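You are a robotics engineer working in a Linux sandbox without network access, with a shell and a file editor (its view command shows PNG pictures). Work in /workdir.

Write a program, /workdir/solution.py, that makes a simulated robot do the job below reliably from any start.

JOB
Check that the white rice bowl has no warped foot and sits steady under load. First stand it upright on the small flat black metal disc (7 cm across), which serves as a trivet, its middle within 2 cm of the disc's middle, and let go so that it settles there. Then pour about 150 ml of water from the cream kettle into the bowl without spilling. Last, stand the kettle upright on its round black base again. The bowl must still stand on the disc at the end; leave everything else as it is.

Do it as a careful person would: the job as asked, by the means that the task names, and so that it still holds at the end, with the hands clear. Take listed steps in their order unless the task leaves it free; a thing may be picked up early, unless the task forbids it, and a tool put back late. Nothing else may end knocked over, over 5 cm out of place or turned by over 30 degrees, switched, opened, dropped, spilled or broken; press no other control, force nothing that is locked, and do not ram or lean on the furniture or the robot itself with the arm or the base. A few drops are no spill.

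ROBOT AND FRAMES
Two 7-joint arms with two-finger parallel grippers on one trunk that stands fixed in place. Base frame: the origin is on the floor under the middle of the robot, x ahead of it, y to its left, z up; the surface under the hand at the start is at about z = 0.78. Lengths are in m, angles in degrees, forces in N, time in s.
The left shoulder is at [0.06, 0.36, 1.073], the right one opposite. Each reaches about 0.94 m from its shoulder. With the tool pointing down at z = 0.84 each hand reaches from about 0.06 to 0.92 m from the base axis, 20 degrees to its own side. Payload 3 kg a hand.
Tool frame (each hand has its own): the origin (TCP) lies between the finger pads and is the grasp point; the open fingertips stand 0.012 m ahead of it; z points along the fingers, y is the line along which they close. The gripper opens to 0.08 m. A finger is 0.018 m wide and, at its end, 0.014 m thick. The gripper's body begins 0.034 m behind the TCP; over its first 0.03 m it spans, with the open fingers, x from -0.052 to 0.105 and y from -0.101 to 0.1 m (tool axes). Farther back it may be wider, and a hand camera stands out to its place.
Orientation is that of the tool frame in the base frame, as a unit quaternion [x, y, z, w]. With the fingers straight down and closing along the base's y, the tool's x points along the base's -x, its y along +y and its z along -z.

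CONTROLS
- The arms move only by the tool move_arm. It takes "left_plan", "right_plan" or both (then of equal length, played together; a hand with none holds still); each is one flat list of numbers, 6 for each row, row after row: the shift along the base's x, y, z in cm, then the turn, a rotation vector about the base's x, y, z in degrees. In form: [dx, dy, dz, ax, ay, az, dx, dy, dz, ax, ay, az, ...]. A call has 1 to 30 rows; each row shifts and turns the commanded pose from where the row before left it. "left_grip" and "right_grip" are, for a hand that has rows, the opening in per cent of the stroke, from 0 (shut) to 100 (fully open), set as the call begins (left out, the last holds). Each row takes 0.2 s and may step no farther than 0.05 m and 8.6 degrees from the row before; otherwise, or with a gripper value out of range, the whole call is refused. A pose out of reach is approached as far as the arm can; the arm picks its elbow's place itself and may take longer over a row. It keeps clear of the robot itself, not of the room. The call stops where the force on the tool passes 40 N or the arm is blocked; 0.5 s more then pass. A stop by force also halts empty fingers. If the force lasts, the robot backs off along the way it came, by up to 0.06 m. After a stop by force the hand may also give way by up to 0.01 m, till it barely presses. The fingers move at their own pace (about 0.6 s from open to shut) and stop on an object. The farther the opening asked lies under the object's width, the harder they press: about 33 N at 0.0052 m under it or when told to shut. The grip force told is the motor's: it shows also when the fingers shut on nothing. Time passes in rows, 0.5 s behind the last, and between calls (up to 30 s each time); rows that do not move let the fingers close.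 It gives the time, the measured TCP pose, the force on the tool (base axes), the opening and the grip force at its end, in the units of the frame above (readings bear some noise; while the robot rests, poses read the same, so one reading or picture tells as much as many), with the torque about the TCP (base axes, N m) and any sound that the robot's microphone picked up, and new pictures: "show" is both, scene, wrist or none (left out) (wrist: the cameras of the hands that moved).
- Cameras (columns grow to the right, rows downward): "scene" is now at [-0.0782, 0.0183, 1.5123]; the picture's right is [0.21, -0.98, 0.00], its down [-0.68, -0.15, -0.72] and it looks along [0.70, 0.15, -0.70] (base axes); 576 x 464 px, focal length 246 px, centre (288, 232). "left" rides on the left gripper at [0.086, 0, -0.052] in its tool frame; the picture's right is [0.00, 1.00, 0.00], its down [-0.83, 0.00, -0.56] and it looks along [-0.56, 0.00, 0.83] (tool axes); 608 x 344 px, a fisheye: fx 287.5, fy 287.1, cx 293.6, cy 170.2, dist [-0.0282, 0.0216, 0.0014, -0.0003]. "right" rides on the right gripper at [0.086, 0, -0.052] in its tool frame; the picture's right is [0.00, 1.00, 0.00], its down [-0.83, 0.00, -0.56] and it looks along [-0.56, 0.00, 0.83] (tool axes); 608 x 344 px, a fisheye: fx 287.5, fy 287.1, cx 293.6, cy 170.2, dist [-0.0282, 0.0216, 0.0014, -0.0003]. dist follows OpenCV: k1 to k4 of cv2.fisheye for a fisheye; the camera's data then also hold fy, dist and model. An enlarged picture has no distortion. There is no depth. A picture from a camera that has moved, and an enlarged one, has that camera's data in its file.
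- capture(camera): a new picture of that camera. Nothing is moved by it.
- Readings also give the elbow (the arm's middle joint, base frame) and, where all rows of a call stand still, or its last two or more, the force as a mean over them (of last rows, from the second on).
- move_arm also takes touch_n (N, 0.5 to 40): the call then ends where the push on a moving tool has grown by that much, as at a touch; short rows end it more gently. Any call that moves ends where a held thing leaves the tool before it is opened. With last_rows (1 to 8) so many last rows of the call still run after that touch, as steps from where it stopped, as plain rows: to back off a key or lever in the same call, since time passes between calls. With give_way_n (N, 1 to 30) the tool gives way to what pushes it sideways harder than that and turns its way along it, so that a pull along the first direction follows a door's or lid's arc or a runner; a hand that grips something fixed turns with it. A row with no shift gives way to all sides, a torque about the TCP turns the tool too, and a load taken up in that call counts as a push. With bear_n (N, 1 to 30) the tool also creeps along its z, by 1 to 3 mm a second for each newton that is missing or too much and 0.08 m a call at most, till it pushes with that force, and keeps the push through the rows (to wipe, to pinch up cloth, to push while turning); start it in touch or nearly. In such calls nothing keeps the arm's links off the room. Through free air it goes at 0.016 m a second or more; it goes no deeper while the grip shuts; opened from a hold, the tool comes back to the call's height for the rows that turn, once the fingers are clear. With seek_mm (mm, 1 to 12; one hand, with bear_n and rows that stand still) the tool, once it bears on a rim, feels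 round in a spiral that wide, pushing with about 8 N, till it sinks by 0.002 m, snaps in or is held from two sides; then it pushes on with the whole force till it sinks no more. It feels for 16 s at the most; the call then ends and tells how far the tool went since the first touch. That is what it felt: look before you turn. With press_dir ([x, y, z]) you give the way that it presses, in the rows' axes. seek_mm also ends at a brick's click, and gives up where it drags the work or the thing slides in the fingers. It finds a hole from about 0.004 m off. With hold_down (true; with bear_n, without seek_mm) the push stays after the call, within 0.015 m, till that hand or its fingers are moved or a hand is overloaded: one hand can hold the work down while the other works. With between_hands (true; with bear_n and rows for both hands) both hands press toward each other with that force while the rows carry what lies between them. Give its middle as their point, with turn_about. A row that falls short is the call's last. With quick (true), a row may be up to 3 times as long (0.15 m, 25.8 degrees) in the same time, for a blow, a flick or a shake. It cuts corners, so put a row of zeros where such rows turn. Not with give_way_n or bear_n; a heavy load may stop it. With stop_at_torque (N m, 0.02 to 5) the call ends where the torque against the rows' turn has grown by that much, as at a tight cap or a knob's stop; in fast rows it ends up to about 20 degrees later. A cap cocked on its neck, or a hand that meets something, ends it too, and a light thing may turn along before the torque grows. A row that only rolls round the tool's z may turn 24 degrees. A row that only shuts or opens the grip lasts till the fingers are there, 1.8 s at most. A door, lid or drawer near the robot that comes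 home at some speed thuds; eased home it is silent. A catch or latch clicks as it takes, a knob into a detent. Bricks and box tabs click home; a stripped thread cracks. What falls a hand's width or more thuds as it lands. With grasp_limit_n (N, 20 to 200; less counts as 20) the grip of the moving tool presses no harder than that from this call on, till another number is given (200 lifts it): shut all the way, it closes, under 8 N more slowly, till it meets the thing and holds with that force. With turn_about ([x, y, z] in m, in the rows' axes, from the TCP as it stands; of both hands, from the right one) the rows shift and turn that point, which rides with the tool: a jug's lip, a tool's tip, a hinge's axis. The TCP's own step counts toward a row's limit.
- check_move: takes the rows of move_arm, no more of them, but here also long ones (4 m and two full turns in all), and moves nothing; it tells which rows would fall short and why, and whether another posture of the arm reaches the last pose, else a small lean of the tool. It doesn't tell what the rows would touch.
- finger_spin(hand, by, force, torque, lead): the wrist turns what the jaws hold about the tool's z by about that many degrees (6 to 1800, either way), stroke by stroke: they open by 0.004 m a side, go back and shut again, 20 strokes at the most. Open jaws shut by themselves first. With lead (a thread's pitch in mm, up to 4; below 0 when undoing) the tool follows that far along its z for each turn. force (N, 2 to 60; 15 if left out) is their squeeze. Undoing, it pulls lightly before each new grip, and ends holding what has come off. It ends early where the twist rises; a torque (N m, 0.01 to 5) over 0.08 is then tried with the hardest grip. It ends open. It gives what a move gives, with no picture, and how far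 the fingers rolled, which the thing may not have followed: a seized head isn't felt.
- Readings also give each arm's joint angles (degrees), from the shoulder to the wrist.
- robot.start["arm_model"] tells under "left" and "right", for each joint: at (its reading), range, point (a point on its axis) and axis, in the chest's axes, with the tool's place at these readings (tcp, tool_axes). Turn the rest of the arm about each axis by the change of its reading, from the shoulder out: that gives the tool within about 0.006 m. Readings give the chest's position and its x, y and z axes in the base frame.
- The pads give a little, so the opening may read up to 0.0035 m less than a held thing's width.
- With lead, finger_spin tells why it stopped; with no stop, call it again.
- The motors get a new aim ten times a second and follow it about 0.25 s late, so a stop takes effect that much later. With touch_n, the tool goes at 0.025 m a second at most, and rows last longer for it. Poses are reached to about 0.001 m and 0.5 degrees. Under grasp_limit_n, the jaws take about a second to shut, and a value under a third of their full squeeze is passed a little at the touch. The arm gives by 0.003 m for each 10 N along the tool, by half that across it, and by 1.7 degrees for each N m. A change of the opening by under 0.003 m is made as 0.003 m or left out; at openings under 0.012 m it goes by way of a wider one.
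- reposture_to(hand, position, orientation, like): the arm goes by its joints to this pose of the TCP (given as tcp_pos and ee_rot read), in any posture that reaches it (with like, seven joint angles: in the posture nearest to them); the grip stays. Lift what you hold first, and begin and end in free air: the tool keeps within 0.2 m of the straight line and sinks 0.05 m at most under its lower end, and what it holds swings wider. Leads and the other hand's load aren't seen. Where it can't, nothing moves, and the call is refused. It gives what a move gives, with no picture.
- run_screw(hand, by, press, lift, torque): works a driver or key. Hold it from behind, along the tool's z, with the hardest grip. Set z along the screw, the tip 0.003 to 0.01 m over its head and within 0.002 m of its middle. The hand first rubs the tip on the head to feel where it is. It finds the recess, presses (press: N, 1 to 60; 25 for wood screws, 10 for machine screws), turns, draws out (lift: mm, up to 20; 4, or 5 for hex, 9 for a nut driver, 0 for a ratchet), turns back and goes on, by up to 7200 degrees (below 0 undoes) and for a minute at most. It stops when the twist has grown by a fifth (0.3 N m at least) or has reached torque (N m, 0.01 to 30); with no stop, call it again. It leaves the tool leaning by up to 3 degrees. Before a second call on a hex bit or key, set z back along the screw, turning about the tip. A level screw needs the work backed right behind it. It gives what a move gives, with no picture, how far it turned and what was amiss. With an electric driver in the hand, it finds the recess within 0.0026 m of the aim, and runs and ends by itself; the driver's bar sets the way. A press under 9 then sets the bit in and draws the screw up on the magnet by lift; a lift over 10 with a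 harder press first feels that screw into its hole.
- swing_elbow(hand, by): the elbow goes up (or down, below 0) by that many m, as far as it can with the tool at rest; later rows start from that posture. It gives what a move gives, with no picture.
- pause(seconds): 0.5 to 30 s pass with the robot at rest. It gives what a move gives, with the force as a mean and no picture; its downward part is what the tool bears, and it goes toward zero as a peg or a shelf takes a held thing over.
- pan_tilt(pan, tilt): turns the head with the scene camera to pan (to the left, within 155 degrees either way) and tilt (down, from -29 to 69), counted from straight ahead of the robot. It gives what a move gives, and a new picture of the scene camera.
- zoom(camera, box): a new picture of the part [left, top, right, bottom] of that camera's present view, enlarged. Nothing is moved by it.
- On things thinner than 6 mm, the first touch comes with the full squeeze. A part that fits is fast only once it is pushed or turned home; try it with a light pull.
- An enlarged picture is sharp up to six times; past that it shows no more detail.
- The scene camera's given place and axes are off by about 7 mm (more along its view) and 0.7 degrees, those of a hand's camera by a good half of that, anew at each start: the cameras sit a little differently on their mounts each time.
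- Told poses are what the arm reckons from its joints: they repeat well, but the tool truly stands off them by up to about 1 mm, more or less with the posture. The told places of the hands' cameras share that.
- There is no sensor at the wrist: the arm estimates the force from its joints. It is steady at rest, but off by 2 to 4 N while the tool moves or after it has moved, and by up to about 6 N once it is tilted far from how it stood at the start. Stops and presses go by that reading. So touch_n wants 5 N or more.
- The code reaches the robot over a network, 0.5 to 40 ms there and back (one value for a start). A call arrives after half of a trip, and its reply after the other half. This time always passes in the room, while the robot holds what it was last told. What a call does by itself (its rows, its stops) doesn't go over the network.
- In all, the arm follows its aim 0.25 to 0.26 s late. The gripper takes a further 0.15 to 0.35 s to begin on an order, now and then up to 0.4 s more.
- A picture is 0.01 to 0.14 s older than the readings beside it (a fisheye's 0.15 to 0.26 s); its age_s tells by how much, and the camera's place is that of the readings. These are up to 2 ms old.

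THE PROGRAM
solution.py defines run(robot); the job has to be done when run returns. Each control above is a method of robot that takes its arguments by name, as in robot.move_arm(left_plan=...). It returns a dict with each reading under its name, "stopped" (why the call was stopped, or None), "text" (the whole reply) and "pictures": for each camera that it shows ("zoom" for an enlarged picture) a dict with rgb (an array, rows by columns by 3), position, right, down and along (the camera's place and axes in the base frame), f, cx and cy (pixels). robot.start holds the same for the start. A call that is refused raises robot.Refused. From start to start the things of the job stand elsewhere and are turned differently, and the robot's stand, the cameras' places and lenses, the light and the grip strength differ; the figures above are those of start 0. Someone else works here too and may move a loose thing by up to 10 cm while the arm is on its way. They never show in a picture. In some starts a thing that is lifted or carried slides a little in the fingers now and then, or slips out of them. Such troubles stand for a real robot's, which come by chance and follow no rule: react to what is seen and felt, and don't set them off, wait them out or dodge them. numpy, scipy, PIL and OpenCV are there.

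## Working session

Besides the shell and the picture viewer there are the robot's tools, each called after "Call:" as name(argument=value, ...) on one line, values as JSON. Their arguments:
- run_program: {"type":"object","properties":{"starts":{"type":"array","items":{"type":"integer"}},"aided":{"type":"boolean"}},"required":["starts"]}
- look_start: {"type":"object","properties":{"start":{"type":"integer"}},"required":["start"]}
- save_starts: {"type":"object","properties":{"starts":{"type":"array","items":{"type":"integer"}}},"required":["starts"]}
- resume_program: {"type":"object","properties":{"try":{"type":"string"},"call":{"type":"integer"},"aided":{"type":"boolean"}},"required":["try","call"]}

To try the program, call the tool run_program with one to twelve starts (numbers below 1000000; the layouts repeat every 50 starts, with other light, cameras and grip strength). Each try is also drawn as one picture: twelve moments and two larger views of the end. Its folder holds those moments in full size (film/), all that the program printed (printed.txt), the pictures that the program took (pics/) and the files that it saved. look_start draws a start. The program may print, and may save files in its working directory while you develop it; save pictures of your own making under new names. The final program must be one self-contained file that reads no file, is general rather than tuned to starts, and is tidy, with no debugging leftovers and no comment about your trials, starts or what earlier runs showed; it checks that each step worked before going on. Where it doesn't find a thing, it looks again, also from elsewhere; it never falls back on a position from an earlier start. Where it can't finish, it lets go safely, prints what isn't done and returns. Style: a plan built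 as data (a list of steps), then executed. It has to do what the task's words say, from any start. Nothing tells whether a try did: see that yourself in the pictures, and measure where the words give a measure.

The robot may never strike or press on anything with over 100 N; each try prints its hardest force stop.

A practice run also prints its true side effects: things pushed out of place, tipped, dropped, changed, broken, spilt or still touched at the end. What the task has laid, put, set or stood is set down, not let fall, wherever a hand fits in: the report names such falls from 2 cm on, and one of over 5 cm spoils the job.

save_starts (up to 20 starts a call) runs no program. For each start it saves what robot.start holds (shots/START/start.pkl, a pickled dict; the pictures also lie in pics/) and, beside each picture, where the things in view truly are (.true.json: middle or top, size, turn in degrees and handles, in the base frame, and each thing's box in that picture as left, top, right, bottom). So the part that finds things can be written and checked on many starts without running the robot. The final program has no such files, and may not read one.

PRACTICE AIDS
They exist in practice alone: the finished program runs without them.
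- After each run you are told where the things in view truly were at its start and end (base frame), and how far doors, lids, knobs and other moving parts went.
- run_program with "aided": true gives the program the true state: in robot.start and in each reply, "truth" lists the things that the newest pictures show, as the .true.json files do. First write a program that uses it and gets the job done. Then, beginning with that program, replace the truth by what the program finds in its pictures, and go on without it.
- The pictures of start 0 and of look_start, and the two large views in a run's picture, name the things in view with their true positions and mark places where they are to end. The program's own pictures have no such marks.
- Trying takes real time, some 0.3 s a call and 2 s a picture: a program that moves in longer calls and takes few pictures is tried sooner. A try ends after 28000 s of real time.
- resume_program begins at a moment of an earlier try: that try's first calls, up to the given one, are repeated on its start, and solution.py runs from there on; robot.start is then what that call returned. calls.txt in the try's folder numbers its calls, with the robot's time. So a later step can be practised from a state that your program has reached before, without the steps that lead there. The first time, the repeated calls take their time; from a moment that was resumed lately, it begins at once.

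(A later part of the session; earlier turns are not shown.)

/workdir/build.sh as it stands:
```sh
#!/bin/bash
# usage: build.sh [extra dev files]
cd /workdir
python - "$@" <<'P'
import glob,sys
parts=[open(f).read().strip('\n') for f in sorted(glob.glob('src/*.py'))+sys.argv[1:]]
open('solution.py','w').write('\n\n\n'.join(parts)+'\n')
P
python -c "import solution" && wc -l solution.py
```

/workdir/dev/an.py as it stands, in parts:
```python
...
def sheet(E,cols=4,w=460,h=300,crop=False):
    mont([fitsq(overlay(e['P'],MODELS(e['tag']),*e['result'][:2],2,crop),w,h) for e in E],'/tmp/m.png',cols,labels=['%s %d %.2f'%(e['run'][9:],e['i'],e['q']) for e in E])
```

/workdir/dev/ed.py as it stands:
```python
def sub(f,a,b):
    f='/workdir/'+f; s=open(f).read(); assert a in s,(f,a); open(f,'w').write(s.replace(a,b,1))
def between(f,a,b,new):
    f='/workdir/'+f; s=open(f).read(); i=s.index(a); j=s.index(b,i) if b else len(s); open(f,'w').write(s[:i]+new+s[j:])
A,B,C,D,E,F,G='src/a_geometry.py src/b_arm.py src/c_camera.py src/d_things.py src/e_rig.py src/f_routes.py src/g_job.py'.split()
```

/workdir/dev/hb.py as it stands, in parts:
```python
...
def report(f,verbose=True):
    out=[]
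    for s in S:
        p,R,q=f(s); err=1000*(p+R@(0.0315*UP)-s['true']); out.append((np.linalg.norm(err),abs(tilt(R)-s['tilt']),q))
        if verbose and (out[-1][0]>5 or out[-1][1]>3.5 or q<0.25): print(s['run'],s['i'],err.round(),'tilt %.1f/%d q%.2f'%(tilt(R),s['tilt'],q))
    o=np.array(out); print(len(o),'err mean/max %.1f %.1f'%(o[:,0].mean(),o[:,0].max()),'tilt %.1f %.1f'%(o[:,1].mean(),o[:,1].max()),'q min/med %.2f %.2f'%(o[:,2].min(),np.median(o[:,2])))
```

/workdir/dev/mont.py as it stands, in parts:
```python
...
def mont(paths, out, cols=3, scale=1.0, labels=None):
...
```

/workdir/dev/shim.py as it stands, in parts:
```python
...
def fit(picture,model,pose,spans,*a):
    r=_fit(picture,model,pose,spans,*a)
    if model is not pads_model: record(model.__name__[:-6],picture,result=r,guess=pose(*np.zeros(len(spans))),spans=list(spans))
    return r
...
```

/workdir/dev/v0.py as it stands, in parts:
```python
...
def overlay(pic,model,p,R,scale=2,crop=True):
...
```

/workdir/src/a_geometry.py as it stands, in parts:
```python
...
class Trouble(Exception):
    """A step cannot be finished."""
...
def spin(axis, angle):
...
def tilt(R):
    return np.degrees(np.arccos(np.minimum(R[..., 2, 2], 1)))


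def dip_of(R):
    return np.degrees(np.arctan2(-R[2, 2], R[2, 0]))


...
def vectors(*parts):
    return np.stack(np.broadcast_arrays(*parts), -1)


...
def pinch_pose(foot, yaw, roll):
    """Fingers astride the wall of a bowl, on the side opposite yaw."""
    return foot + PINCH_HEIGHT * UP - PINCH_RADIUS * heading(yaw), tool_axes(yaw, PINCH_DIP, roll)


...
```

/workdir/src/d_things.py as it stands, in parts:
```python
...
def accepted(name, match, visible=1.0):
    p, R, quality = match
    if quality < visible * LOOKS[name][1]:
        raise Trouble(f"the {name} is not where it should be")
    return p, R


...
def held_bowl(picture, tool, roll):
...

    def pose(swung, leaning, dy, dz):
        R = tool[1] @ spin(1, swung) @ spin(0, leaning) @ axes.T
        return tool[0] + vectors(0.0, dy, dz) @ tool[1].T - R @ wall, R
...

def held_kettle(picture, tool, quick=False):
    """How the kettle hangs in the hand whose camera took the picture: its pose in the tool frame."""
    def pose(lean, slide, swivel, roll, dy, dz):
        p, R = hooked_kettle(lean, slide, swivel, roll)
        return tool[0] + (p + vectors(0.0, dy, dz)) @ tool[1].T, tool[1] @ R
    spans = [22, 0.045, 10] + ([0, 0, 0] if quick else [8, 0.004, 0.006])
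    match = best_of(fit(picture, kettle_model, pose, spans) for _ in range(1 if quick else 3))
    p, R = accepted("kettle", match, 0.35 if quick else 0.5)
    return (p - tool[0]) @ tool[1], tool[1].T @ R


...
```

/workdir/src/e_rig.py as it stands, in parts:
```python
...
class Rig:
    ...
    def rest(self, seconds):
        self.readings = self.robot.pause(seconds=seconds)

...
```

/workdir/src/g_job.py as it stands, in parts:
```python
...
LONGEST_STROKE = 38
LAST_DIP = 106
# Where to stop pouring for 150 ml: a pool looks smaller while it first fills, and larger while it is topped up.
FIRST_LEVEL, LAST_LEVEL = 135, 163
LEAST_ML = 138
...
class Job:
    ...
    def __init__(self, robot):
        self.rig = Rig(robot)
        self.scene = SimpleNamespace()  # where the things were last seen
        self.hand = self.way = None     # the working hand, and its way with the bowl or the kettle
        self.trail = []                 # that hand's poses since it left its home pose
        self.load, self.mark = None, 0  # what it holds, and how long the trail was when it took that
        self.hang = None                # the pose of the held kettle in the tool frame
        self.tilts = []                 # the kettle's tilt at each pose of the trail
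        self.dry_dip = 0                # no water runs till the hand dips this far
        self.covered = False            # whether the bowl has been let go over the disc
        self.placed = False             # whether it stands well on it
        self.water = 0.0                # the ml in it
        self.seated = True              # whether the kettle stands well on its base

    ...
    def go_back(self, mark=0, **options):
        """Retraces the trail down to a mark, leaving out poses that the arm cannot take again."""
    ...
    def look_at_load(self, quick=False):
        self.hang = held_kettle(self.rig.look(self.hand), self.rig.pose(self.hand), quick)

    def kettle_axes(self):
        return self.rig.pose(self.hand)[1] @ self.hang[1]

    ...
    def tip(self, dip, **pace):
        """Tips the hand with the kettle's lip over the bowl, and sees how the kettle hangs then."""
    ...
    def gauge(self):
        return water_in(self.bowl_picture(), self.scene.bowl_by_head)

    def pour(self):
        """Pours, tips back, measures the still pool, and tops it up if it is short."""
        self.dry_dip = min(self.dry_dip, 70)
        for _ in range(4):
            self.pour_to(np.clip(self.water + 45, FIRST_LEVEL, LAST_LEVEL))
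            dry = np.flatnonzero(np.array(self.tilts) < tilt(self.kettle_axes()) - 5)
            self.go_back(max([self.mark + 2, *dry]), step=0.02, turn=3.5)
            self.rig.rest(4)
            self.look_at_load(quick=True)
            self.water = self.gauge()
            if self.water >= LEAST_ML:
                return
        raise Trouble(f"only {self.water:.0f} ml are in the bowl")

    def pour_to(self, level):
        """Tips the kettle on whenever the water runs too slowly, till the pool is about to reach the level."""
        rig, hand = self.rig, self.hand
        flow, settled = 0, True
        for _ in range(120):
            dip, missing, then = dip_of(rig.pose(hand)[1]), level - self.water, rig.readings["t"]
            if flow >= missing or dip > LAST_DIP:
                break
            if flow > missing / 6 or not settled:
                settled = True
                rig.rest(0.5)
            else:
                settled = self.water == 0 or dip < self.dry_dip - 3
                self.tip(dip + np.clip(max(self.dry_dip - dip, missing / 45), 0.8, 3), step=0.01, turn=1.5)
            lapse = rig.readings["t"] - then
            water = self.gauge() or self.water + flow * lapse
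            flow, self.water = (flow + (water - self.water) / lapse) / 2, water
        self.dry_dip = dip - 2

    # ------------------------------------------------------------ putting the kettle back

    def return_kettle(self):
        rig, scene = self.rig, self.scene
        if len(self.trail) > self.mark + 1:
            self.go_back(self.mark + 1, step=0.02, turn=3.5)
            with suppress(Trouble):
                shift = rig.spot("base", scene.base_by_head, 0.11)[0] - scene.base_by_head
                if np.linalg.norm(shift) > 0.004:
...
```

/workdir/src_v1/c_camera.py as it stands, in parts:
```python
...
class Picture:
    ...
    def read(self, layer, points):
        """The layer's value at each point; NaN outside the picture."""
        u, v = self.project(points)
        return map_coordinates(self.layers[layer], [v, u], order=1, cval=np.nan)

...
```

```bash
cd /workdir && export OMP_NUM_THREADS=1 && cat > /tmp/w.py <<'P'
exec(open('/workdir/dev/hb.py').read())
def variant(spans,off=0,widths=(0.002,0.001,0.0007),model=bowl_model):
    def f(s):
        tool=s['tool']; wall,axes=pinch_pose(np.zeros(3),0,s['roll'])
        def pose(swung,leaning,dy,dz):
            R=tool[1]@spin(1,swung)@spin(0,leaning)@axes.T
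            return tool[0]+vectors(0.0,dy,dz+off)@tool[1].T-R@wall,R
        return fit(s['P'],model,pose,spans,widths)
    return f
print('A'); report(variant([25,6,0.002,0.013],0.007))
print('B'); report(variant([25,6,0.004,0.013],0.007))
print('C'); report(variant([25,3,0.003,0.013],0.007))
P
time python /tmp/w.py
```

```text
A
028_start100 11 [-4. -2.  4.] tilt 1.1/1 q0.35
028_start108 11 [ 5.  3. -4.] tilt 5.5/2 q0.24
028_start108 12 [  7.   5. -12.] tilt 7.3/4 q0.22
030_start125 21 [-5. -0.  2.] tilt 1.3/1 q0.34
030_start125 22 [-5. -0.  3.] tilt 0.3/1 q0.35
033_start105 12 [ 3. -4. -2.] tilt 0.4/2 q0.32
033_start126 12 [ 5.  2. -2.] tilt 5.3/2 q0.32
033_start126 13 [ 5.  3. -2.] tilt 1.0/3 q0.31
034_start110 12 [ 2.  6. -0.] tilt 4.4/2 q0.29
034_start121 11 [6. 5. 3.] tilt 6.7/1 q0.24
034_start121 12 [ 7. -1. -4.] tilt 6.7/6 q0.26
035_start111 11 [-3.  3.  3.] tilt 2.0/2 q0.44
035_start115 12 [ 3.  4. -2.] tilt 1.1/1 q0.29
035_start124 11 [ 4.  4. -1.] tilt 5.2/3 q0.30
035_start124 12 [ 5.  4. -2.] tilt 1.1/3 q0.27
036_start131 11 [-4. -2.  4.] tilt 1.4/1 q0.37
036_start132 23 [-4.  2.  4.] tilt 1.7/1 q0.24
036_start132 24 [-8. 11. -8.] tilt 15.8/1 q0.18
036_start135 21 [ 4.  5. -2.] tilt 5.4/3 q0.25
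036_start138 22 [-5. -1.  2.] tilt 0.3/0 q0.43
037_start133 11 [-6.  1.  4.] tilt 1.8/2 q0.33
037_start133 12 [-6.  0.  4.] tilt 0.4/1 q0.34
040_start125 23 [-5.  1.  3.] tilt 0.4/0 q0.46
100 err mean/max 4.0 15.1 tilt 1.3 14.8 q min/med 0.18 0.36
B
028_start100 11 [-4. -2.  4.] tilt 1.1/1 q0.35
028_start101 11 [ 5.  6. -9.] tilt 11.5/1 q0.20
028_start108 11 [ 3. -4.  2.] tilt 1.4/2 q0.30
028_start108 12 [  8.   3. -11.] tilt 6.6/4 q0.22
030_start125 21 [-6.  1.  3.] tilt 1.7/1 q0.36
030_start125 22 [-8.  2.  4.] tilt 0.4/1 q0.38
033_start105 12 [ 3. -4. -2.] tilt 0.6/2 q0.32
033_start109 12 [-3. -6.  2.] tilt 0.8/0 q0.33
033_start126 12 [ 5.  2. -2.] tilt 5.3/2 q0.32
033_start126 13 [ 5.  3. -2.] tilt 1.0/3 q0.31
034_start110 12 [ 2.  6. -0.] tilt 4.3/2 q0.29
034_start121 11 [ 5.  3. -0.] tilt 3.3/1 q0.23
034_start121 12 [ 5.  5. -2.] tilt 3.3/6 q0.26
035_start111 11 [-3.  3.  3.] tilt 2.0/2 q0.44
035_start111 12 [-6.  1.  4.] tilt 0.6/1 q0.45
035_start115 12 [ 3.  4. -2.] tilt 1.1/1 q0.29
035_start124 11 [ 4.  4. -1.] tilt 5.2/3 q0.30
035_start124 12 [ 5.  4. -2.] tilt 1.1/3 q0.27
036_start131 11 [-4. -6.  4.] tilt 2.2/1 q0.38
036_start132 23 [-4.  2.  4.] tilt 1.7/1 q0.24
036_start132 24 [-16.  10.  -8.] tilt 23.0/1 q0.19
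036_start135 21 [ 4.  5. -2.] tilt 5.4/3 q0.25
036_start135 22 [ 3.  4. -2.] tilt 1.2/4 q0.25
036_start138 21 [-6. -1.  2.] tilt 1.7/0 q0.43
036_start138 22 [-6. -1.  2.] tilt 0.6/0 q0.45
037_start133 11 [-6.  1.  4.] tilt 1.8/2 q0.32
037_start133 12 [ 5. 13.  7.] tilt 25.4/1 q0.23
040_start125 22 [-4.  1.  3.] tilt 0.1/0 q0.41
040_start125 23 [-5.  1.  3.] tilt 0.5/0 q0.46
100 err mean/max 4.4 20.4 tilt 1.6 24.4 q min/med 0.19 0.37
C
028_start100 11 [-4. -2.  4.] tilt 1.1/1 q0.35
028_start108 11 [ 5.  3. -4.] tilt 5.5/2 q0.24
028_start108 12 [  9.   4. -13.] tilt 8.7/4 q0.22
030_start125 21 [-6.  1.  3.] tilt 1.7/1 q0.35
030_start125 22 [-6.  0.  3.] tilt 0.4/1 q0.36
033_start105 12 [ 3. -4. -2.] tilt 0.6/2 q0.32
033_start109 12 [-3. -5.  2.] tilt 0.5/0 q0.33
033_start126 13 [ 6.  2. -2.] tilt 1.6/3 q0.30
034_start110 12 [ 2.  6. -0.] tilt 4.3/2 q0.29
034_start121 11 [ 5.  3. -0.] tilt 3.3/1 q0.23
034_start121 12 [ 5.  5. -2.] tilt 3.3/6 q0.26
035_start111 11 [-3.  3.  3.] tilt 2.0/2 q0.44
035_start115 12 [ 3.  4. -2.] tilt 1.1/1 q0.29
035_start124 11 [ 4.  4. -1.] tilt 5.3/3 q0.29
035_start124 12 [ 5.  4. -2.] tilt 1.1/3 q0.27
036_start131 11 [-4. -5.  4.] tilt 1.8/1 q0.38
036_start131 12 [-3. -5.  3.] tilt 0.6/1 q0.31
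036_start132 23 [-4.  2.  4.] tilt 1.7/1 q0.24
036_start132 24 [-3.  1.  3.] tilt 2.8/1 q0.22
036_start135 21 [ 5.  4. -2.] tilt 5.5/3 q0.24
036_start138 21 [-6. -1.  2.] tilt 1.7/0 q0.42
036_start138 22 [-6. -1.  2.] tilt 0.7/0 q0.45
037_start133 11 [-6.  1.  4.] tilt 1.8/2 q0.32
037_start133 12 [-7.  1.  4.] tilt 0.5/1 q0.36
040_start125 22 [-4.  1.  3.] tilt 0.1/0 q0.41
040_start125 23 [-5.  1.  3.] tilt 0.5/0 q0.46
100 err mean/max 4.1 16.1 tilt 1.1 4.7 q min/med 0.22 0.37
real	1m1.690s
user	1m1.420s
sys	0m0.236s
```

```bash
cd /workdir && export OMP_NUM_THREADS=1 && cat > /tmp/w.py <<'P'
exec(open('/workdir/dev/hb.py').read())
def variant(spans,off=0,widths=(0.002,0.001,0.0007),model=bowl_model):
    def f(s):
        tool=s['tool']; wall,axes=pinch_pose(np.zeros(3),0,s['roll'])
        def pose(swung,leaning,dy,dz):
            R=tool[1]@spin(1,swung)@spin(0,leaning)@axes.T
            return tool[0]+vectors(0.0,dy,dz+off)@tool[1].T-R@wall,R
        return fit(s['P'],model,pose,spans,widths)
    return f
f=variant([3,2,0.003,0.013],0.007)
print('D'); report(f)
ims=[]
for s in S:
    if (s['run'][4:],s['i']) in [('start108',12),('start121',11),('start132',24),('start102',23),('start133',12),('start135',21),('start110',12),('start101',11),('start124',11)] and len(ims)<9:
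        ims.append(overlay(s['P'],bowl_model,*f(s)[:2],1,False))
mont(ims,'/tmp/m.png',3)
P
time python /tmp/w.py
```

```text
D
028_start100 11 [-4. -2.  4.] tilt 1.1/1 q0.35
028_start108 11 [ 3. -3.  2.] tilt 1.4/2 q0.28
028_start108 12 [ 5.  2. -3.] tilt 1.9/4 q0.22
030_start125 21 [-6.  1.  3.] tilt 1.7/1 q0.35
030_start125 22 [-6.  0.  3.] tilt 0.4/1 q0.36
033_start105 12 [ 3. -4. -2.] tilt 0.3/2 q0.32
033_start109 12 [-3. -5.  2.] tilt 0.5/0 q0.33
033_start126 12 [ 1. -5.  3.] tilt 1.6/2 q0.35
033_start126 13 [ 4. -0. -1.] tilt 2.1/3 q0.25
034_start110 12 [ 2.  2. -1.] tilt 0.3/2 q0.21
034_start121 11 [2. 5. 3.] tilt 1.0/1 q0.26
034_start121 12 [ 4.  5. -0.] tilt 4.9/6 q0.26
035_start111 11 [-3.  3.  3.] tilt 2.0/2 q0.44
035_start111 12 [-6.  1.  4.] tilt 0.5/1 q0.45
035_start115 12 [ 3.  4. -2.] tilt 1.1/1 q0.29
035_start124 12 [ 4. -2.  2.] tilt 3.2/3 q0.21
036_start131 11 [-4. -5.  4.] tilt 1.8/1 q0.38
036_start131 12 [-3. -5.  3.] tilt 0.6/1 q0.31
036_start132 23 [-4.  2.  4.] tilt 1.7/1 q0.24
036_start132 24 [-3.  1.  3.] tilt 2.8/1 q0.22
036_start135 21 [ 3. -2.  3.] tilt 1.4/3 q0.24
036_start138 21 [-6. -1.  2.] tilt 1.7/0 q0.42
036_start138 22 [-6. -1.  2.] tilt 0.7/0 q0.45
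037_start133 11 [-6.  1.  4.] tilt 1.8/2 q0.32
037_start133 12 [-7.  1.  4.] tilt 0.5/1 q0.36
040_start125 22 [-4.  1.  3.] tilt 0.1/0 q0.41
040_start125 23 [-5.  1.  3.] tilt 0.5/0 q0.46
100 err mean/max 3.8 7.9 tilt 0.9 2.4 q min/med 0.21 0.37
real	0m24.805s
user	0m24.449s
sys	0m0.340s
```

View /tmp/m.png

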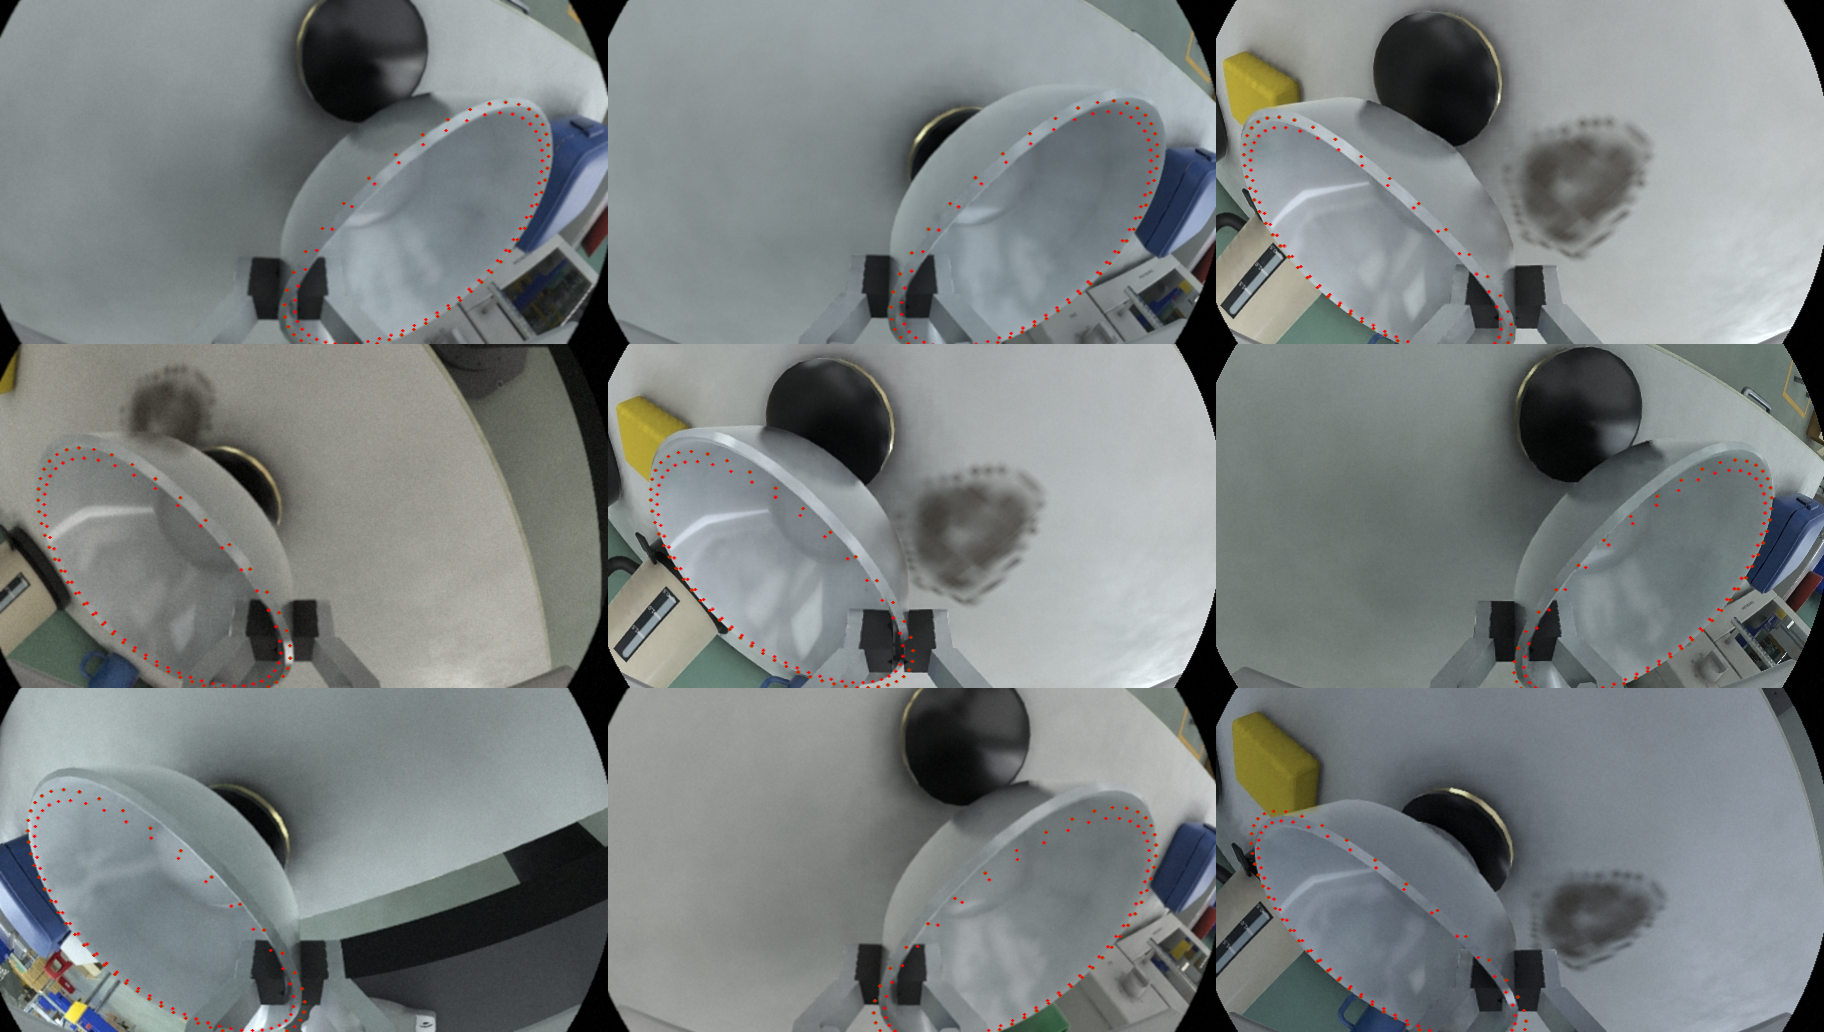

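```bash
cd /workdir && export OMP_NUM_THREADS=1 && cat > /tmp/w.py <<'P'
exec(open('/workdir/dev/hb.py').read())
def variant(spans,off=0,widths=(0.002,0.001,0.0007),model=bowl_model):
    def f(s):
        tool=s['tool']; wall,axes=pinch_pose(np.zeros(3),0,s['roll'])
        def pose(swung,leaning,dx,dy,dz):
            R=tool[1]@spin(1,swung)@spin(0,leaning)@axes.T
            return tool[0]+vectors(dx,dy,dz+off)@tool[1].T-R@wall,R
        return fit(s['P'],model,pose,spans,widths)
    return f
f=variant([3,2,0.007,0.002,0.013],0.007)
print('E'); report(f)
ims=[]
for s in S:
    if (s['run'][4:],s['i']) in [('start108',12),('start121',11),('start132',24),('start102',23),('start133',12),('start135',21),('start110',12),('start101',11),('start124',11)] and len(ims)<9:
        ims.append(overlay(s['P'],bowl_model,*f(s)[:2],1,False))
mont(ims,'/tmp/m.png',3)
print('F'); report(variant([20,4,0.007,0.002,0.013],0.007))
P
time python /tmp/w.py
```

```text
E
028_start100 11 [-4. -3.  5.] tilt 0.7/1 q0.36
028_start101 11 [-3. -5.  3.] tilt 1.0/1 q0.38
028_start101 12 [-5. -6.  4.] tilt 3.7/2 q0.40
028_start104 11 [-4.  2.  4.] tilt 0.6/1 q0.52
028_start105 12 [-2.  4.  3.] tilt 2.5/2 q0.46
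030_start109 11 [-6. -6.  4.] tilt 1.4/1 q0.42
030_start137 11 [-3.  2.  3.] tilt 0.5/1 q0.54
030_start137 12 [-5.  3.  5.] tilt 1.5/1 q0.51
033_start105 12 [-3.  4.  3.] tilt 2.9/2 q0.46
034_start109 11 [-5. -6.  3.] tilt 1.5/0 q0.39
034_start109 12 [-5. -6.  4.] tilt 2.0/0 q0.36
034_start118 11 [-6.  4.  2.] tilt 1.1/2 q0.47
035_start112 22 [-4. -1.  5.] tilt 1.4/0 q0.43
035_start114 12 [-1.  4.  4.] tilt 2.2/1 q0.46
035_start123 11 [-4. -3.  4.] tilt 1.7/2 q0.35
035_start123 12 [-4. -1.  3.] tilt 4.2/4 q0.36
036_start130 12 [-4.  2.  3.] tilt 0.9/1 q0.43
040_start102 39 [-4. -2.  3.] tilt 1.3/0 q0.45
040_start125 23 [-4.  1.  3.] tilt 0.4/0 q0.46
100 err mean/max 3.6 9.0 tilt 0.5 2.0 q min/med 0.32 0.45
F
028_start100 11 [-4. -3.  5.] tilt 0.8/1 q0.36
028_start101 11 [-3. -5.  3.] tilt 1.0/1 q0.38
028_start101 12 [-5. -6.  4.] tilt 3.7/2 q0.40
028_start104 11 [-4.  2.  4.] tilt 0.6/1 q0.52
028_start105 12 [-2.  4.  3.] tilt 2.5/2 q0.46
028_start106 11 [-5. -0.  2.] tilt 0.9/1 q0.45
030_start109 11 [-6. -6.  4.] tilt 1.4/1 q0.42
030_start137 11 [-3.  2.  3.] tilt 0.5/1 q0.54
030_start137 12 [-5.  3.  5.] tilt 1.5/1 q0.51
033_start105 12 [-3.  4.  3.] tilt 2.9/2 q0.46
034_start109 11 [-5. -6.  3.] tilt 1.5/0 q0.39
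034_start118 11 [-6.  4.  2.] tilt 1.1/2 q0.47
035_start112 22 [-4. -1.  5.] tilt 1.4/0 q0.43
035_start114 12 [-1.  4.  4.] tilt 2.2/1 q0.46
035_start123 12 [-4. -1.  3.] tilt 4.2/4 q0.36
036_start130 12 [-4.  1.  3.] tilt 0.8/1 q0.43
040_start102 39 [-4. -2.  3.] tilt 1.3/0 q0.45
040_start125 23 [-4.  1.  3.] tilt 0.4/0 q0.46
100 err mean/max 3.6 9.0 tilt 0.5 1.7 q min/med 0.32 0.45
real	1m3.440s
user	1m3.143s
sys	0m0.280s
```

View /tmp/m.png

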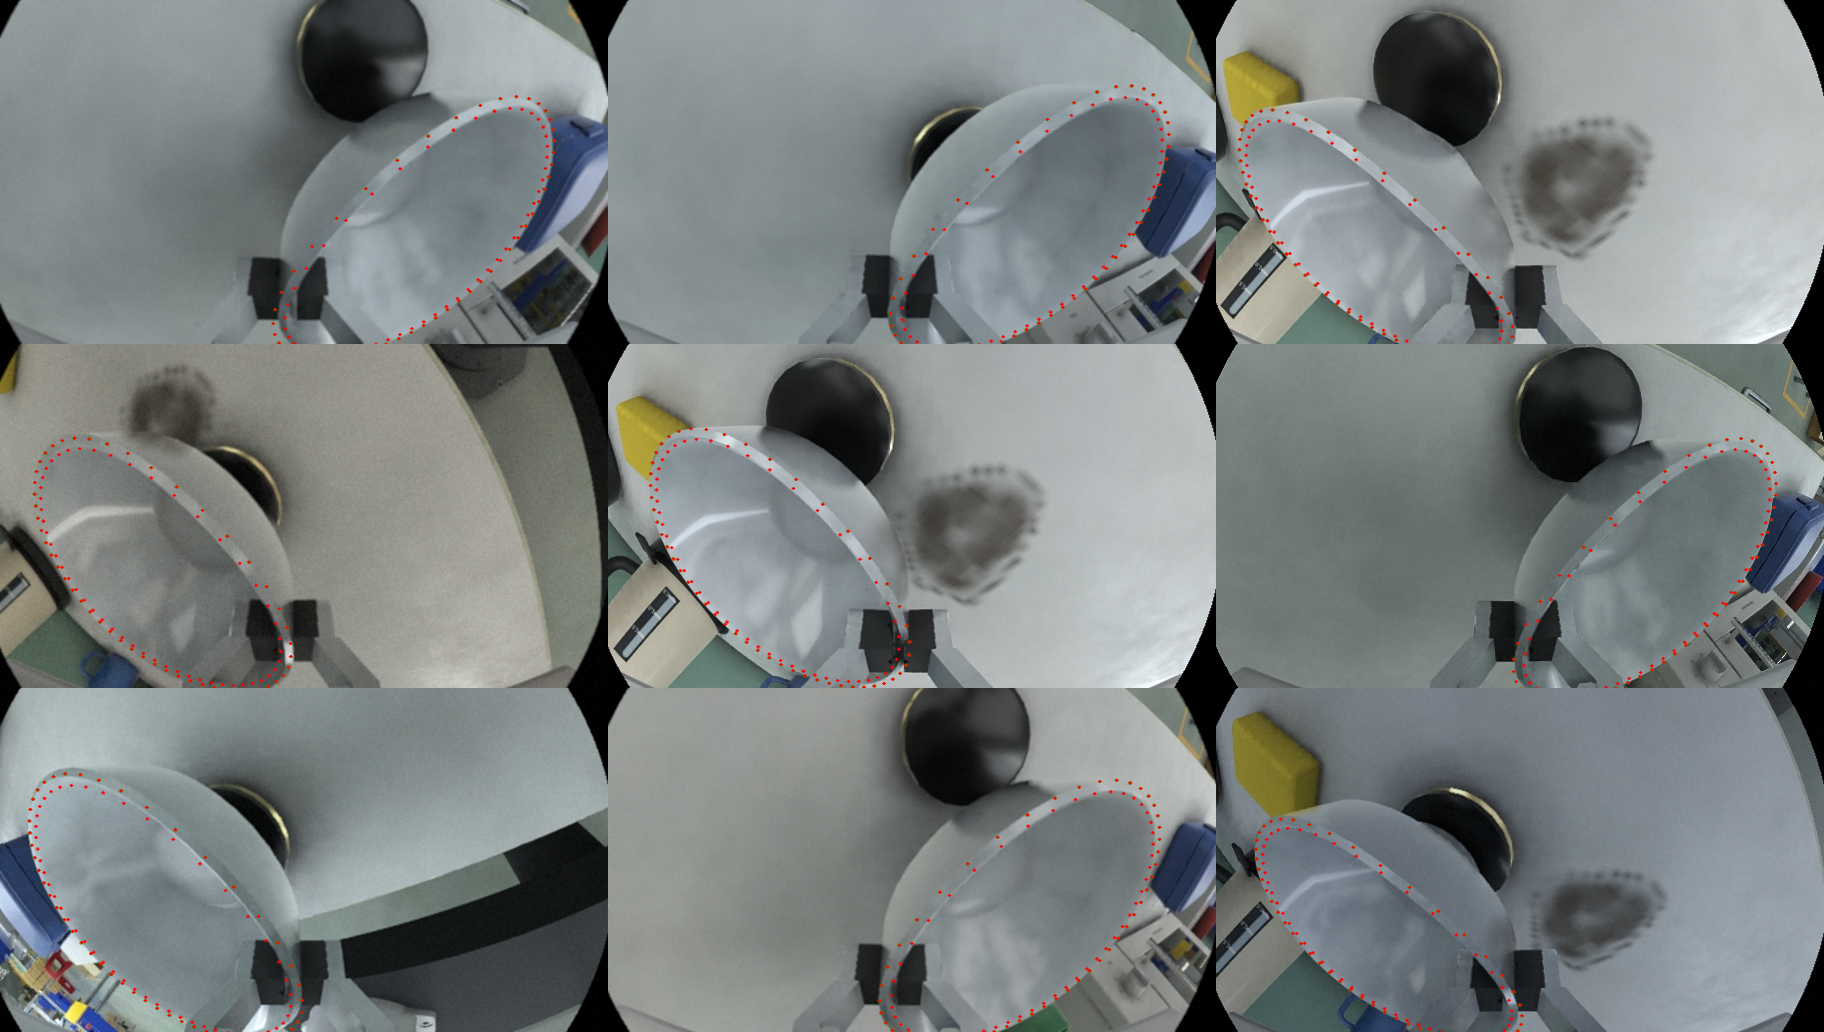

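```bash
cd /workdir && python - <<'P'
exec(open('dev/ed.py').read())
between(D,"    def pose(swung, leaning, dy, dz):","def held_kettle",'''    def pose(swung, leaning, dx, dy, dz):
        R = tool[1] @ spin(1, swung) @ spin(0, leaning) @ axes.T
        return tool[0] + vectors(dx, dy, dz + 0.007) @ tool[1].T - R @ wall, R
    match = fit(picture, bowl_model, pose, [20, 4, 0.007, 0.002, 0.013], (0.002, 0.001, 0.0007))
    return accepted("bowl", match, 0.8)


''')
sub(G,'''        self.dry_dip = 0                # no water runs till the hand dips this far
''','')
sub(G,"LAST_DIP = 106\n","DRY_DIP, LAST_DIP = 64, 106                     # the hand's dips between which the kettle pours\n")
between(G,"    def pour(self):","    # ------------------------------------------------------------ putting the kettle back",'''    def pour(self):
        """Pours, tips back, measures the still pool, and tops it up if it is short."""
        dry_dip = DRY_DIP
        for _ in range(4):
            self.pour_to(np.clip(self.water + 45, FIRST_LEVEL, LAST_LEVEL), dry_dip)
            dry_dip = dip_of(self.rig.pose(self.hand)[1]) - 2
            dry = np.flatnonzero(np.array(self.tilts) < tilt(self.kettle_axes()) - 5)
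            self.go_back(max([self.mark + 2, *dry]), step=0.02, turn=3.5)
            self.rig.rest(4)
            self.look_at_load(quick=True)
            self.water = self.gauge()
            if self.water >= LEAST_ML:
                return
        raise Trouble(f"only {self.water:.0f} ml are in the bowl")

    def pour_to(self, level, dry_dip):
        """Tips the kettle on whenever the water runs too slowly, till the pool is about to reach the level.
        Up to dry_dip no water is expected."""
        rig, hand = self.rig, self.hand
        flow, settled = 0, True
        for _ in range(150):
            dip, missing, then = dip_of(rig.pose(hand)[1]), level - self.water, rig.readings["t"]
            if flow >= missing or dip > LAST_DIP:
                return
            if flow > missing / 6 or not settled:
                settled = True
                rig.rest(0.5)
            else:
                settled = self.water == 0 or dip < dry_dip - 3
                self.tip(dip + np.clip(max(dry_dip - dip, missing / 45), 0.8, 3), step=0.01, turn=1.5)
            lapse = rig.readings["t"] - then
            water = self.gauge() or self.water + flow * lapse
            flow, self.water = (flow + (water - self.water) / lapse) / 2, water

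''')
P
python dev/unused.py; ./build.sh dev/shim.py; awk 'length>120{print FILENAME": "FNR": "length}' src/*.py
```

```text
unused {'__init__', '_'}
undefined set()
always {'job'}
1339 solution.py
```

Call:
run_program(starts=[163,171,175,159,121,156], aided=true)

```text
start 163: the program ran to its end; ended at 335 s after 178 calls; force stops 0; side effects: none; picture: runs/041_start163/film.png
truly, at the start (base frame, m): rice bowl middle [0.654, -0.075, 0.812], turned -124.0 degrees; burner cap middle [0.537, 0.219, 0.788], turned 61.0 degrees; kettle middle [0.84, -0.325, 0.894], turned -90.0 degrees; kettle lid middle [0.841, -0.297, 0.995], turned to -0.0 degrees (shut 0.0, open 82.0); urn lid middle [0.741, -0.56, 1.187], turned -90.0 degrees; urn tap lever middle [0.585, -0.56, 0.953], turned to 0.0 degrees (shut 0.0, open 60.0); sponge middle [0.58, -0.3, 0.795]; kettle switch middle [0.743, -0.349, 0.818], turned to -0.0 degrees (shut 0.0, open 14.0); urn heat dial middle [0.632, -0.5, 0.831], turned to 180.0 degrees (shut 180.0, open 0.0); mug middle [0.763, 0.19, 0.828], turned -80.0 degrees; urn middle [0.715, -0.56, 0.975], turned -90.0 degrees; kettle base middle [0.84, -0.294, 0.791], turned -90.0 degrees; microwave power dial middle [0.64, 0.547, 0.974], turned to 180.0 degrees (shut 0.0, open 180.0)
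truly, at the end (base frame, m): rice bowl middle [0.541, 0.218, 0.828], turned -79.0 degrees; burner cap middle [0.537, 0.219, 0.788], turned 61.0 degrees; kettle middle [0.819, -0.269, 0.894], turned 132.0 degrees; urn tap lever middle [0.585, -0.56, 0.953], turned to 0.0 degrees (shut 0.0, open 60.0); urn lid middle [0.741, -0.56, 1.187], turned -90.0 degrees; microwave power dial middle [0.64, 0.547, 0.974], turned to 180.0 degrees (shut 0.0, open 180.0)
truly, parts that move: kettle lid turns from 0 (shut) to 82 (open) degrees: -0 at the start, -0 to 2.6 on the way, -0 at the end; urn tap lever turns from 0 (shut) to 60 (open) degrees: 0 at the start, 0 to 0 on the way, 0 at the end; kettle switch turns from 0 (shut) to 14 (open) degrees: -0 at the start, -0 to -0 on the way, 0 at the end; urn heat dial turns from 180 (shut) to 0 (open) degrees: 180 at the start, 180 to 180 on the way, 180 at the end; microwave power dial turns from 0 (shut) to 180 (open) degrees: 180 at the start, 180 to 180 on the way, 180 at the end; tea table right drawer slides from 0 (shut) to 320 (open) mm: 0 at the start, 0 to 0 on the way, 0 at the end; microwave timer dial turns from 0 (shut) to 300 (open) degrees: -0 at the start, -0 to -0 on the way, -0 at the end; lunch box lid turns from 0 (shut) to 105 (open) degrees: -0 at the start, -0 to -0 on the way, -0 at the end
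seat touch [-13.0]; Done: the bowl stands on the disc with about 147 ml, the kettle on its base.
end t 334.7 calls 178

start 171: the program ran to its end; ended at 541 s after 325 calls; force stops 0; side effects: none; picture: runs/041_start171/film.png
truly, at the start (base frame, m): rice bowl middle [0.638, -0.031, 0.812], turned -56.0 degrees; burner cap middle [0.419, -0.148, 0.788], turned -13.0 degrees; kettle middle [0.79, -0.299, 0.894], turned -90.0 degrees; urn lid middle [0.691, -0.56, 1.187], turned -90.0 degrees; urn tap lever middle [0.535, -0.56, 0.953], turned to 0.0 degrees (shut 0.0, open 60.0); kettle lid middle [0.791, -0.271, 0.995], turned to -0.0 degrees (shut 0.0, open 82.0); urn heat dial middle [0.582, -0.5, 0.831], turned to 180.0 degrees (shut 180.0, open 0.0); kettle switch middle [0.693, -0.323, 0.818], turned to -0.0 degrees (shut 0.0, open 14.0); urn middle [0.665, -0.56, 0.975], turned -90.0 degrees; sponge middle [0.53, -0.3, 0.795]; kettle base middle [0.79, -0.268, 0.791], turned -90.0 degrees
truly, at the end (base frame, m): rice bowl middle [0.421, -0.153, 0.828], turned -97.0 degrees; burner cap middle [0.419, -0.148, 0.788], turned -13.0 degrees; kettle middle [0.781, -0.245, 0.894], turned 129.0 degrees; urn lid middle [0.691, -0.56, 1.187], turned -90.0 degrees; urn tap lever middle [0.535, -0.56, 0.953], turned to 0.0 degrees (shut 0.0, open 60.0); microwave power dial middle [0.59, 0.547, 0.974], turned to 180.0 degrees (shut 0.0, open 180.0)
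truly, parts that move: urn tap lever turns from 0 (shut) to 60 (open) degrees: 0 at the start, 0 to 0 on the way, 0 at the end; kettle lid turns from 0 (shut) to 82 (open) degrees: -0 at the start, -0 to 2.8 on the way, -0 at the end; urn heat dial turns from 180 (shut) to 0 (open) degrees: 180 at the start, 180 to 180 on the way, 180 at the end; kettle switch turns from 0 (shut) to 14 (open) degrees: -0 at the start, -0 to -0 on the way, 0 at the end; microwave power dial turns from 0 (shut) to 180 (open) degrees: 180 at the start, 180 to 180 on the way, 180 at the end; tea table right drawer slides from 0 (shut) to 320 (open) mm: 0 at the start, 0 to 0 on the way, 0 at the end
seat touch [-7.4]; SHORT 318 ["left hand out of reach, approached as far as the arm can: row 1 (row 1: the arm can't take that pose from this posture; short by 0.0 m and 3.0 degrees)"] [[20.0, 62.6, 25.2, 69.8, 145.8, 39.1, 5.2]]
Done: the bowl stands on the disc with about 148 ml, the kettle on its base.
end t 540.4 calls 325

start 175: the program ran to its end; ended at 322 s after 225 calls; force stops 0; side effects: none; picture: runs/041_start175/film.png
truly, at the start (base frame, m): rice bowl middle [0.655, -0.087, 0.812], turned -166.0 degrees; burner cap middle [0.465, -0.102, 0.788], turned 49.0 degrees; kettle middle [0.79, -0.329, 0.894], turned -90.0 degrees; urn tap lever middle [0.535, -0.56, 0.953], turned to 0.0 degrees (shut 0.0, open 60.0); urn heat dial middle [0.582, -0.5, 0.831], turned to 180.0 degrees (shut 180.0, open 0.0); sponge middle [0.53, -0.3, 0.795]; kettle lid middle [0.791, -0.301, 0.995], turned to -0.0 degrees (shut 0.0, open 82.0); urn middle [0.665, -0.56, 0.975], turned -90.0 degrees; kettle switch middle [0.693, -0.353, 0.818], turned to -0.0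 degrees (shut 0.0, open 14.0); tea towel middle [0.371, -0.603, 0.781], its own corners [[0.291, -0.45, 0.782], [0.289, -0.746, 0.781], [0.442, -0.753, 0.781], [0.444, -0.457, 0.782]], 100% lying open; kettle base middle [0.79, -0.298, 0.791], turned -90.0 degrees; tea table right drawer middle [0.416, -0.48, 0.666], slid to 0.0 (shut 0.0, open 0.32)
truly, at the end (base frame, m): rice bowl middle [0.471, -0.105, 0.828], turned 176.0 degrees; burner cap middle [0.465, -0.102, 0.788], turned 49.0 degrees; kettle middle [0.775, -0.275, 0.894], turned 125.0 degrees; urn lid middle [0.691, -0.56, 1.187], turned -90.0 degrees; urn tap lever middle [0.535, -0.56, 0.953], turned to 0.0 degrees (shut 0.0, open 60.0); microwave power dial middle [0.59, 0.547, 0.974], turned to 180.0 degrees (shut 0.0, open 180.0)
truly, parts that move: urn tap lever turns from 0 (shut) to 60 (open) degrees: 0 at the start, 0 to 0 on the way, 0 at the end; urn heat dial turns from 180 (shut) to 0 (open) degrees: 180 at the start, 180 to 180 on the way, 180 at the end; kettle lid turns from 0 (shut) to 82 (open) degrees: -0 at the start, -0 to 2.2 on the way, -0 at the end; kettle switch turns from 0 (shut) to 14 (open) degrees: -0 at the start, -0 to -0 on the way, 0 at the end; tea table right drawer slides from 0 (shut) to 320 (open) mm: 0 at the start, 0 to 0 on the way, 0 at the end; microwave power dial turns from 0 (shut) to 180 (open) degrees: 180 at the start, 180 to 180 on the way, 180 at the end
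seat touch [-2.9]; Done: the bowl stands on the disc with about 152 ml, the kettle on its base.
end t 322.0 calls 225

start 159: the program ran to its end; ended at 319 s after 221 calls; force stops 0; side effects: none; picture: runs/041_start159/film.png
truly, at the start (base frame, m): rice bowl middle [0.775, 0.202, 0.812], turned 99.0 degrees; burner cap middle [0.363, 0.291, 0.788], turned 91.0 degrees; kettle middle [0.88, -0.123, 0.894], turned -90.0 degrees; sponge middle [0.53, -0.25, 0.795]; microwave power dial middle [0.59, 0.597, 0.974], turned to 180.0 degrees (shut 0.0, open 180.0); kettle lid middle [0.881, -0.095, 0.995], turned to -0.0 degrees (shut 0.0, open 82.0); kettle switch middle [0.783, -0.147, 0.818], turned to -0.0 degrees (shut 0.0, open 14.0); mug middle [0.803, 0.392, 0.828], turned -80.0 degrees; urn lid middle [0.691, -0.51, 1.187], turned -90.0 degrees; urn tap lever middle [0.535, -0.51, 0.953], turned to 0.0 degrees (shut 0.0, open 60.0); microwave timer dial middle [0.59, 0.597, 0.877], turned to -0.0 degrees (shut 0.0, open 300.0); urn heat dial middle [0.582, -0.45, 0.831], turned to 180.0 degrees (shut 180.0, open 0.0)
truly, at the end (base frame, m): rice bowl middle [0.368, 0.291, 0.828], turned 167.0 degrees; burner cap middle [0.363, 0.291, 0.788], turned 90.0 degrees; kettle middle [0.864, -0.066, 0.894], turned 124.0 degrees; urn lid middle [0.691, -0.51, 1.187], turned -90.0 degrees; urn tap lever middle [0.535, -0.51, 0.953], turned to 0.0 degrees (shut 0.0, open 60.0); microwave power dial middle [0.59, 0.597, 0.974], turned to 180.0 degrees (shut 0.0, open 180.0)
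truly, parts that move: microwave power dial turns from 0 (shut) to 180 (open) degrees: 180 at the start, 180 to 180 on the way, 180 at the end; kettle lid turns from 0 (shut) to 82 (open) degrees: -0 at the start, -0 to 3.4 on the way, -0 at the end; kettle switch turns from 0 (shut) to 14 (open) degrees: -0 at the start, -0 to -0 on the way, 0 at the end; urn tap lever turns from 0 (shut) to 60 (open) degrees: 0 at the start, 0 to 0 on the way, 0 at the end; microwave timer dial turns from 0 (shut) to 300 (open) degrees: -0 at the start, -0 to -0 on the way, -0 at the end; urn heat dial turns from 180 (shut) to 0 (open) degrees: 180 at the start, 180 to 180 on the way, 180 at the end; lunch box lid turns from 0 (shut) to 105 (open) degrees: -0 at the start, -0 to -0 on the way, -0 at the end; microwave door turns from 0 (shut) to 100 (open) degrees: 0 at the start, 0 to 0 on the way, 0 at the end
seat touch [-0.3]; Done: the bowl stands on the disc with about 150 ml, the kettle on its base.
end t 318.8 calls 221

start 121: the program ran to its end; ended at 431 s after 276 calls; force stops 0; side effects: none; picture: runs/041_start121/film.png
truly, at the start (base frame, m): rice bowl middle [0.638, -0.031, 0.812], turned -56.0 degrees; burner cap middle [0.419, -0.148, 0.788], turned -13.0 degrees; kettle middle [0.79, -0.299, 0.894], turned -90.0 degrees; urn tap lever middle [0.535, -0.56, 0.953], turned to 0.0 degrees (shut 0.0, open 60.0); sponge middle [0.53, -0.3, 0.795]; urn heat dial middle [0.582, -0.5, 0.831], turned to 180.0 degrees (shut 180.0, open 0.0); urn lid middle [0.691, -0.56, 1.187], turned -90.0 degrees; kettle switch middle [0.693, -0.323, 0.818], turned to -0.0 degrees (shut 0.0, open 14.0); tea towel middle [0.371, -0.603, 0.781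], its own corners [[0.291, -0.45, 0.782], [0.289, -0.746, 0.781], [0.442, -0.753, 0.781], [0.444, -0.457, 0.782]], 100% lying open; kettle lid middle [0.791, -0.271, 0.995], turned to -0.0 degrees (shut 0.0, open 82.0); urn middle [0.665, -0.56, 0.975], turned -90.0 degrees; tea table right drawer middle [0.416, -0.48, 0.666], slid to 0.0 (shut 0.0, open 0.32)
truly, at the end (base frame, m): rice bowl middle [0.421, -0.147, 0.828], turned -95.0 degrees; burner cap middle [0.419, -0.148, 0.788], turned -13.0 degrees; kettle middle [0.779, -0.248, 0.894], turned 125.0 degrees; urn lid middle [0.691, -0.56, 1.187], turned -90.0 degrees; urn tap lever middle [0.535, -0.56, 0.953], turned to 0.0 degrees (shut 0.0, open 60.0); microwave power dial middle [0.59, 0.547, 0.974], turned to 180.0 degrees (shut 0.0, open 180.0)
truly, parts that move: urn tap lever turns from 0 (shut) to 60 (open) degrees: 0 at the start, 0 to 0 on the way, 0 at the end; urn heat dial turns from 180 (shut) to 0 (open) degrees: 180 at the start, 180 to 180 on the way, 180 at the end; kettle switch turns from 0 (shut) to 14 (open) degrees: -0 at the start, -0 to -0 on the way, 0 at the end; kettle lid turns from 0 (shut) to 82 (open) degrees: -0 at the start, -0 to 2.5 on the way, -0 at the end; tea table right drawer slides from 0 (shut) to 320 (open) mm: 0 at the start, 0 to 0 on the way, 0 at the end; microwave power dial turns from 0 (shut) to 180 (open) degrees: 180 at the start, 180 to 180 on the way, 180 at the end
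seat touch [-2.6]; Done: the bowl stands on the disc with about 154 ml, the kettle on its base.
end t 430.8 calls 276

start 156: the program ran to its end; ended at 286 s after 178 calls; force stops 0; side effects: none; picture: runs/041_start156/film.png
truly, at the start (base frame, m): rice bowl middle [0.541, 0.239, 0.812], turned 63.0 degrees; burner cap middle [0.371, 0.037, 0.788], turned 174.0 degrees; kettle middle [0.79, -0.23, 0.894], turned -90.0 degrees; kettle lid middle [0.791, -0.202, 0.995], turned to -0.0 degrees (shut 0.0, open 82.0); sponge middle [0.53, -0.3, 0.795]; kettle switch middle [0.693, -0.254, 0.818], turned to -0.0 degrees (shut 0.0, open 14.0); microwave power dial middle [0.59, 0.547, 0.974], turned to 180.0 degrees (shut 0.0, open 180.0); mug middle [0.713, 0.285, 0.828], turned -80.0 degrees; microwave timer dial middle [0.59, 0.547, 0.877], turned to -0.0 degrees (shut 0.0, open 300.0); urn tap lever middle [0.535, -0.56, 0.953], turned to 0.0 degrees (shut 0.0, open 60.0); urn lid middle [0.691, -0.56, 1.187], turned -90.0 degrees; kettle base middle [0.79, -0.199, 0.791], turned -90.0 degrees; urn heat dial middle [0.582, -0.5, 0.831], turned to 180.0 degrees (shut 180.0, open 0.0)
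truly, at the end (base frame, m): rice bowl middle [0.374, 0.035, 0.828], turned 37.0 degrees; burner cap middle [0.371, 0.037, 0.788], turned 174.0 degrees; kettle middle [0.776, -0.175, 0.894], turned 123.0 degrees; urn lid middle [0.691, -0.56, 1.187], turned -90.0 degrees; urn tap lever middle [0.535, -0.56, 0.953], turned to 0.0 degrees (shut 0.0, open 60.0); microwave power dial middle [0.59, 0.547, 0.974], turned to 180.0 degrees (shut 0.0, open 180.0)
truly, parts that move: kettle lid turns from 0 (shut) to 82 (open) degrees: -0 at the start, -0 to 2.1 on the way, -0 at the end; kettle switch turns from 0 (shut) to 14 (open) degrees: -0 at the start, -0 to -0 on the way, 0 at the end; microwave power dial turns from 0 (shut) to 180 (open) degrees: 180 at the start, 180 to 180 on the way, 180 at the end; microwave timer dial turns from 0 (shut) to 300 (open) degrees: -0 at the start, -0 to -0 on the way, -0 at the end; urn tap lever turns from 0 (shut) to 60 (open) degrees: 0 at the start, 0 to 0 on the way, 0 at the end; urn heat dial turns from 180 (shut) to 0 (open) degrees: 180 at the start, 180 to 180 on the way, 180 at the end
seat touch [-1.4]; Done: the bowl stands on the disc with about 152 ml, the kettle on its base.
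end t 285.6 calls 178
```

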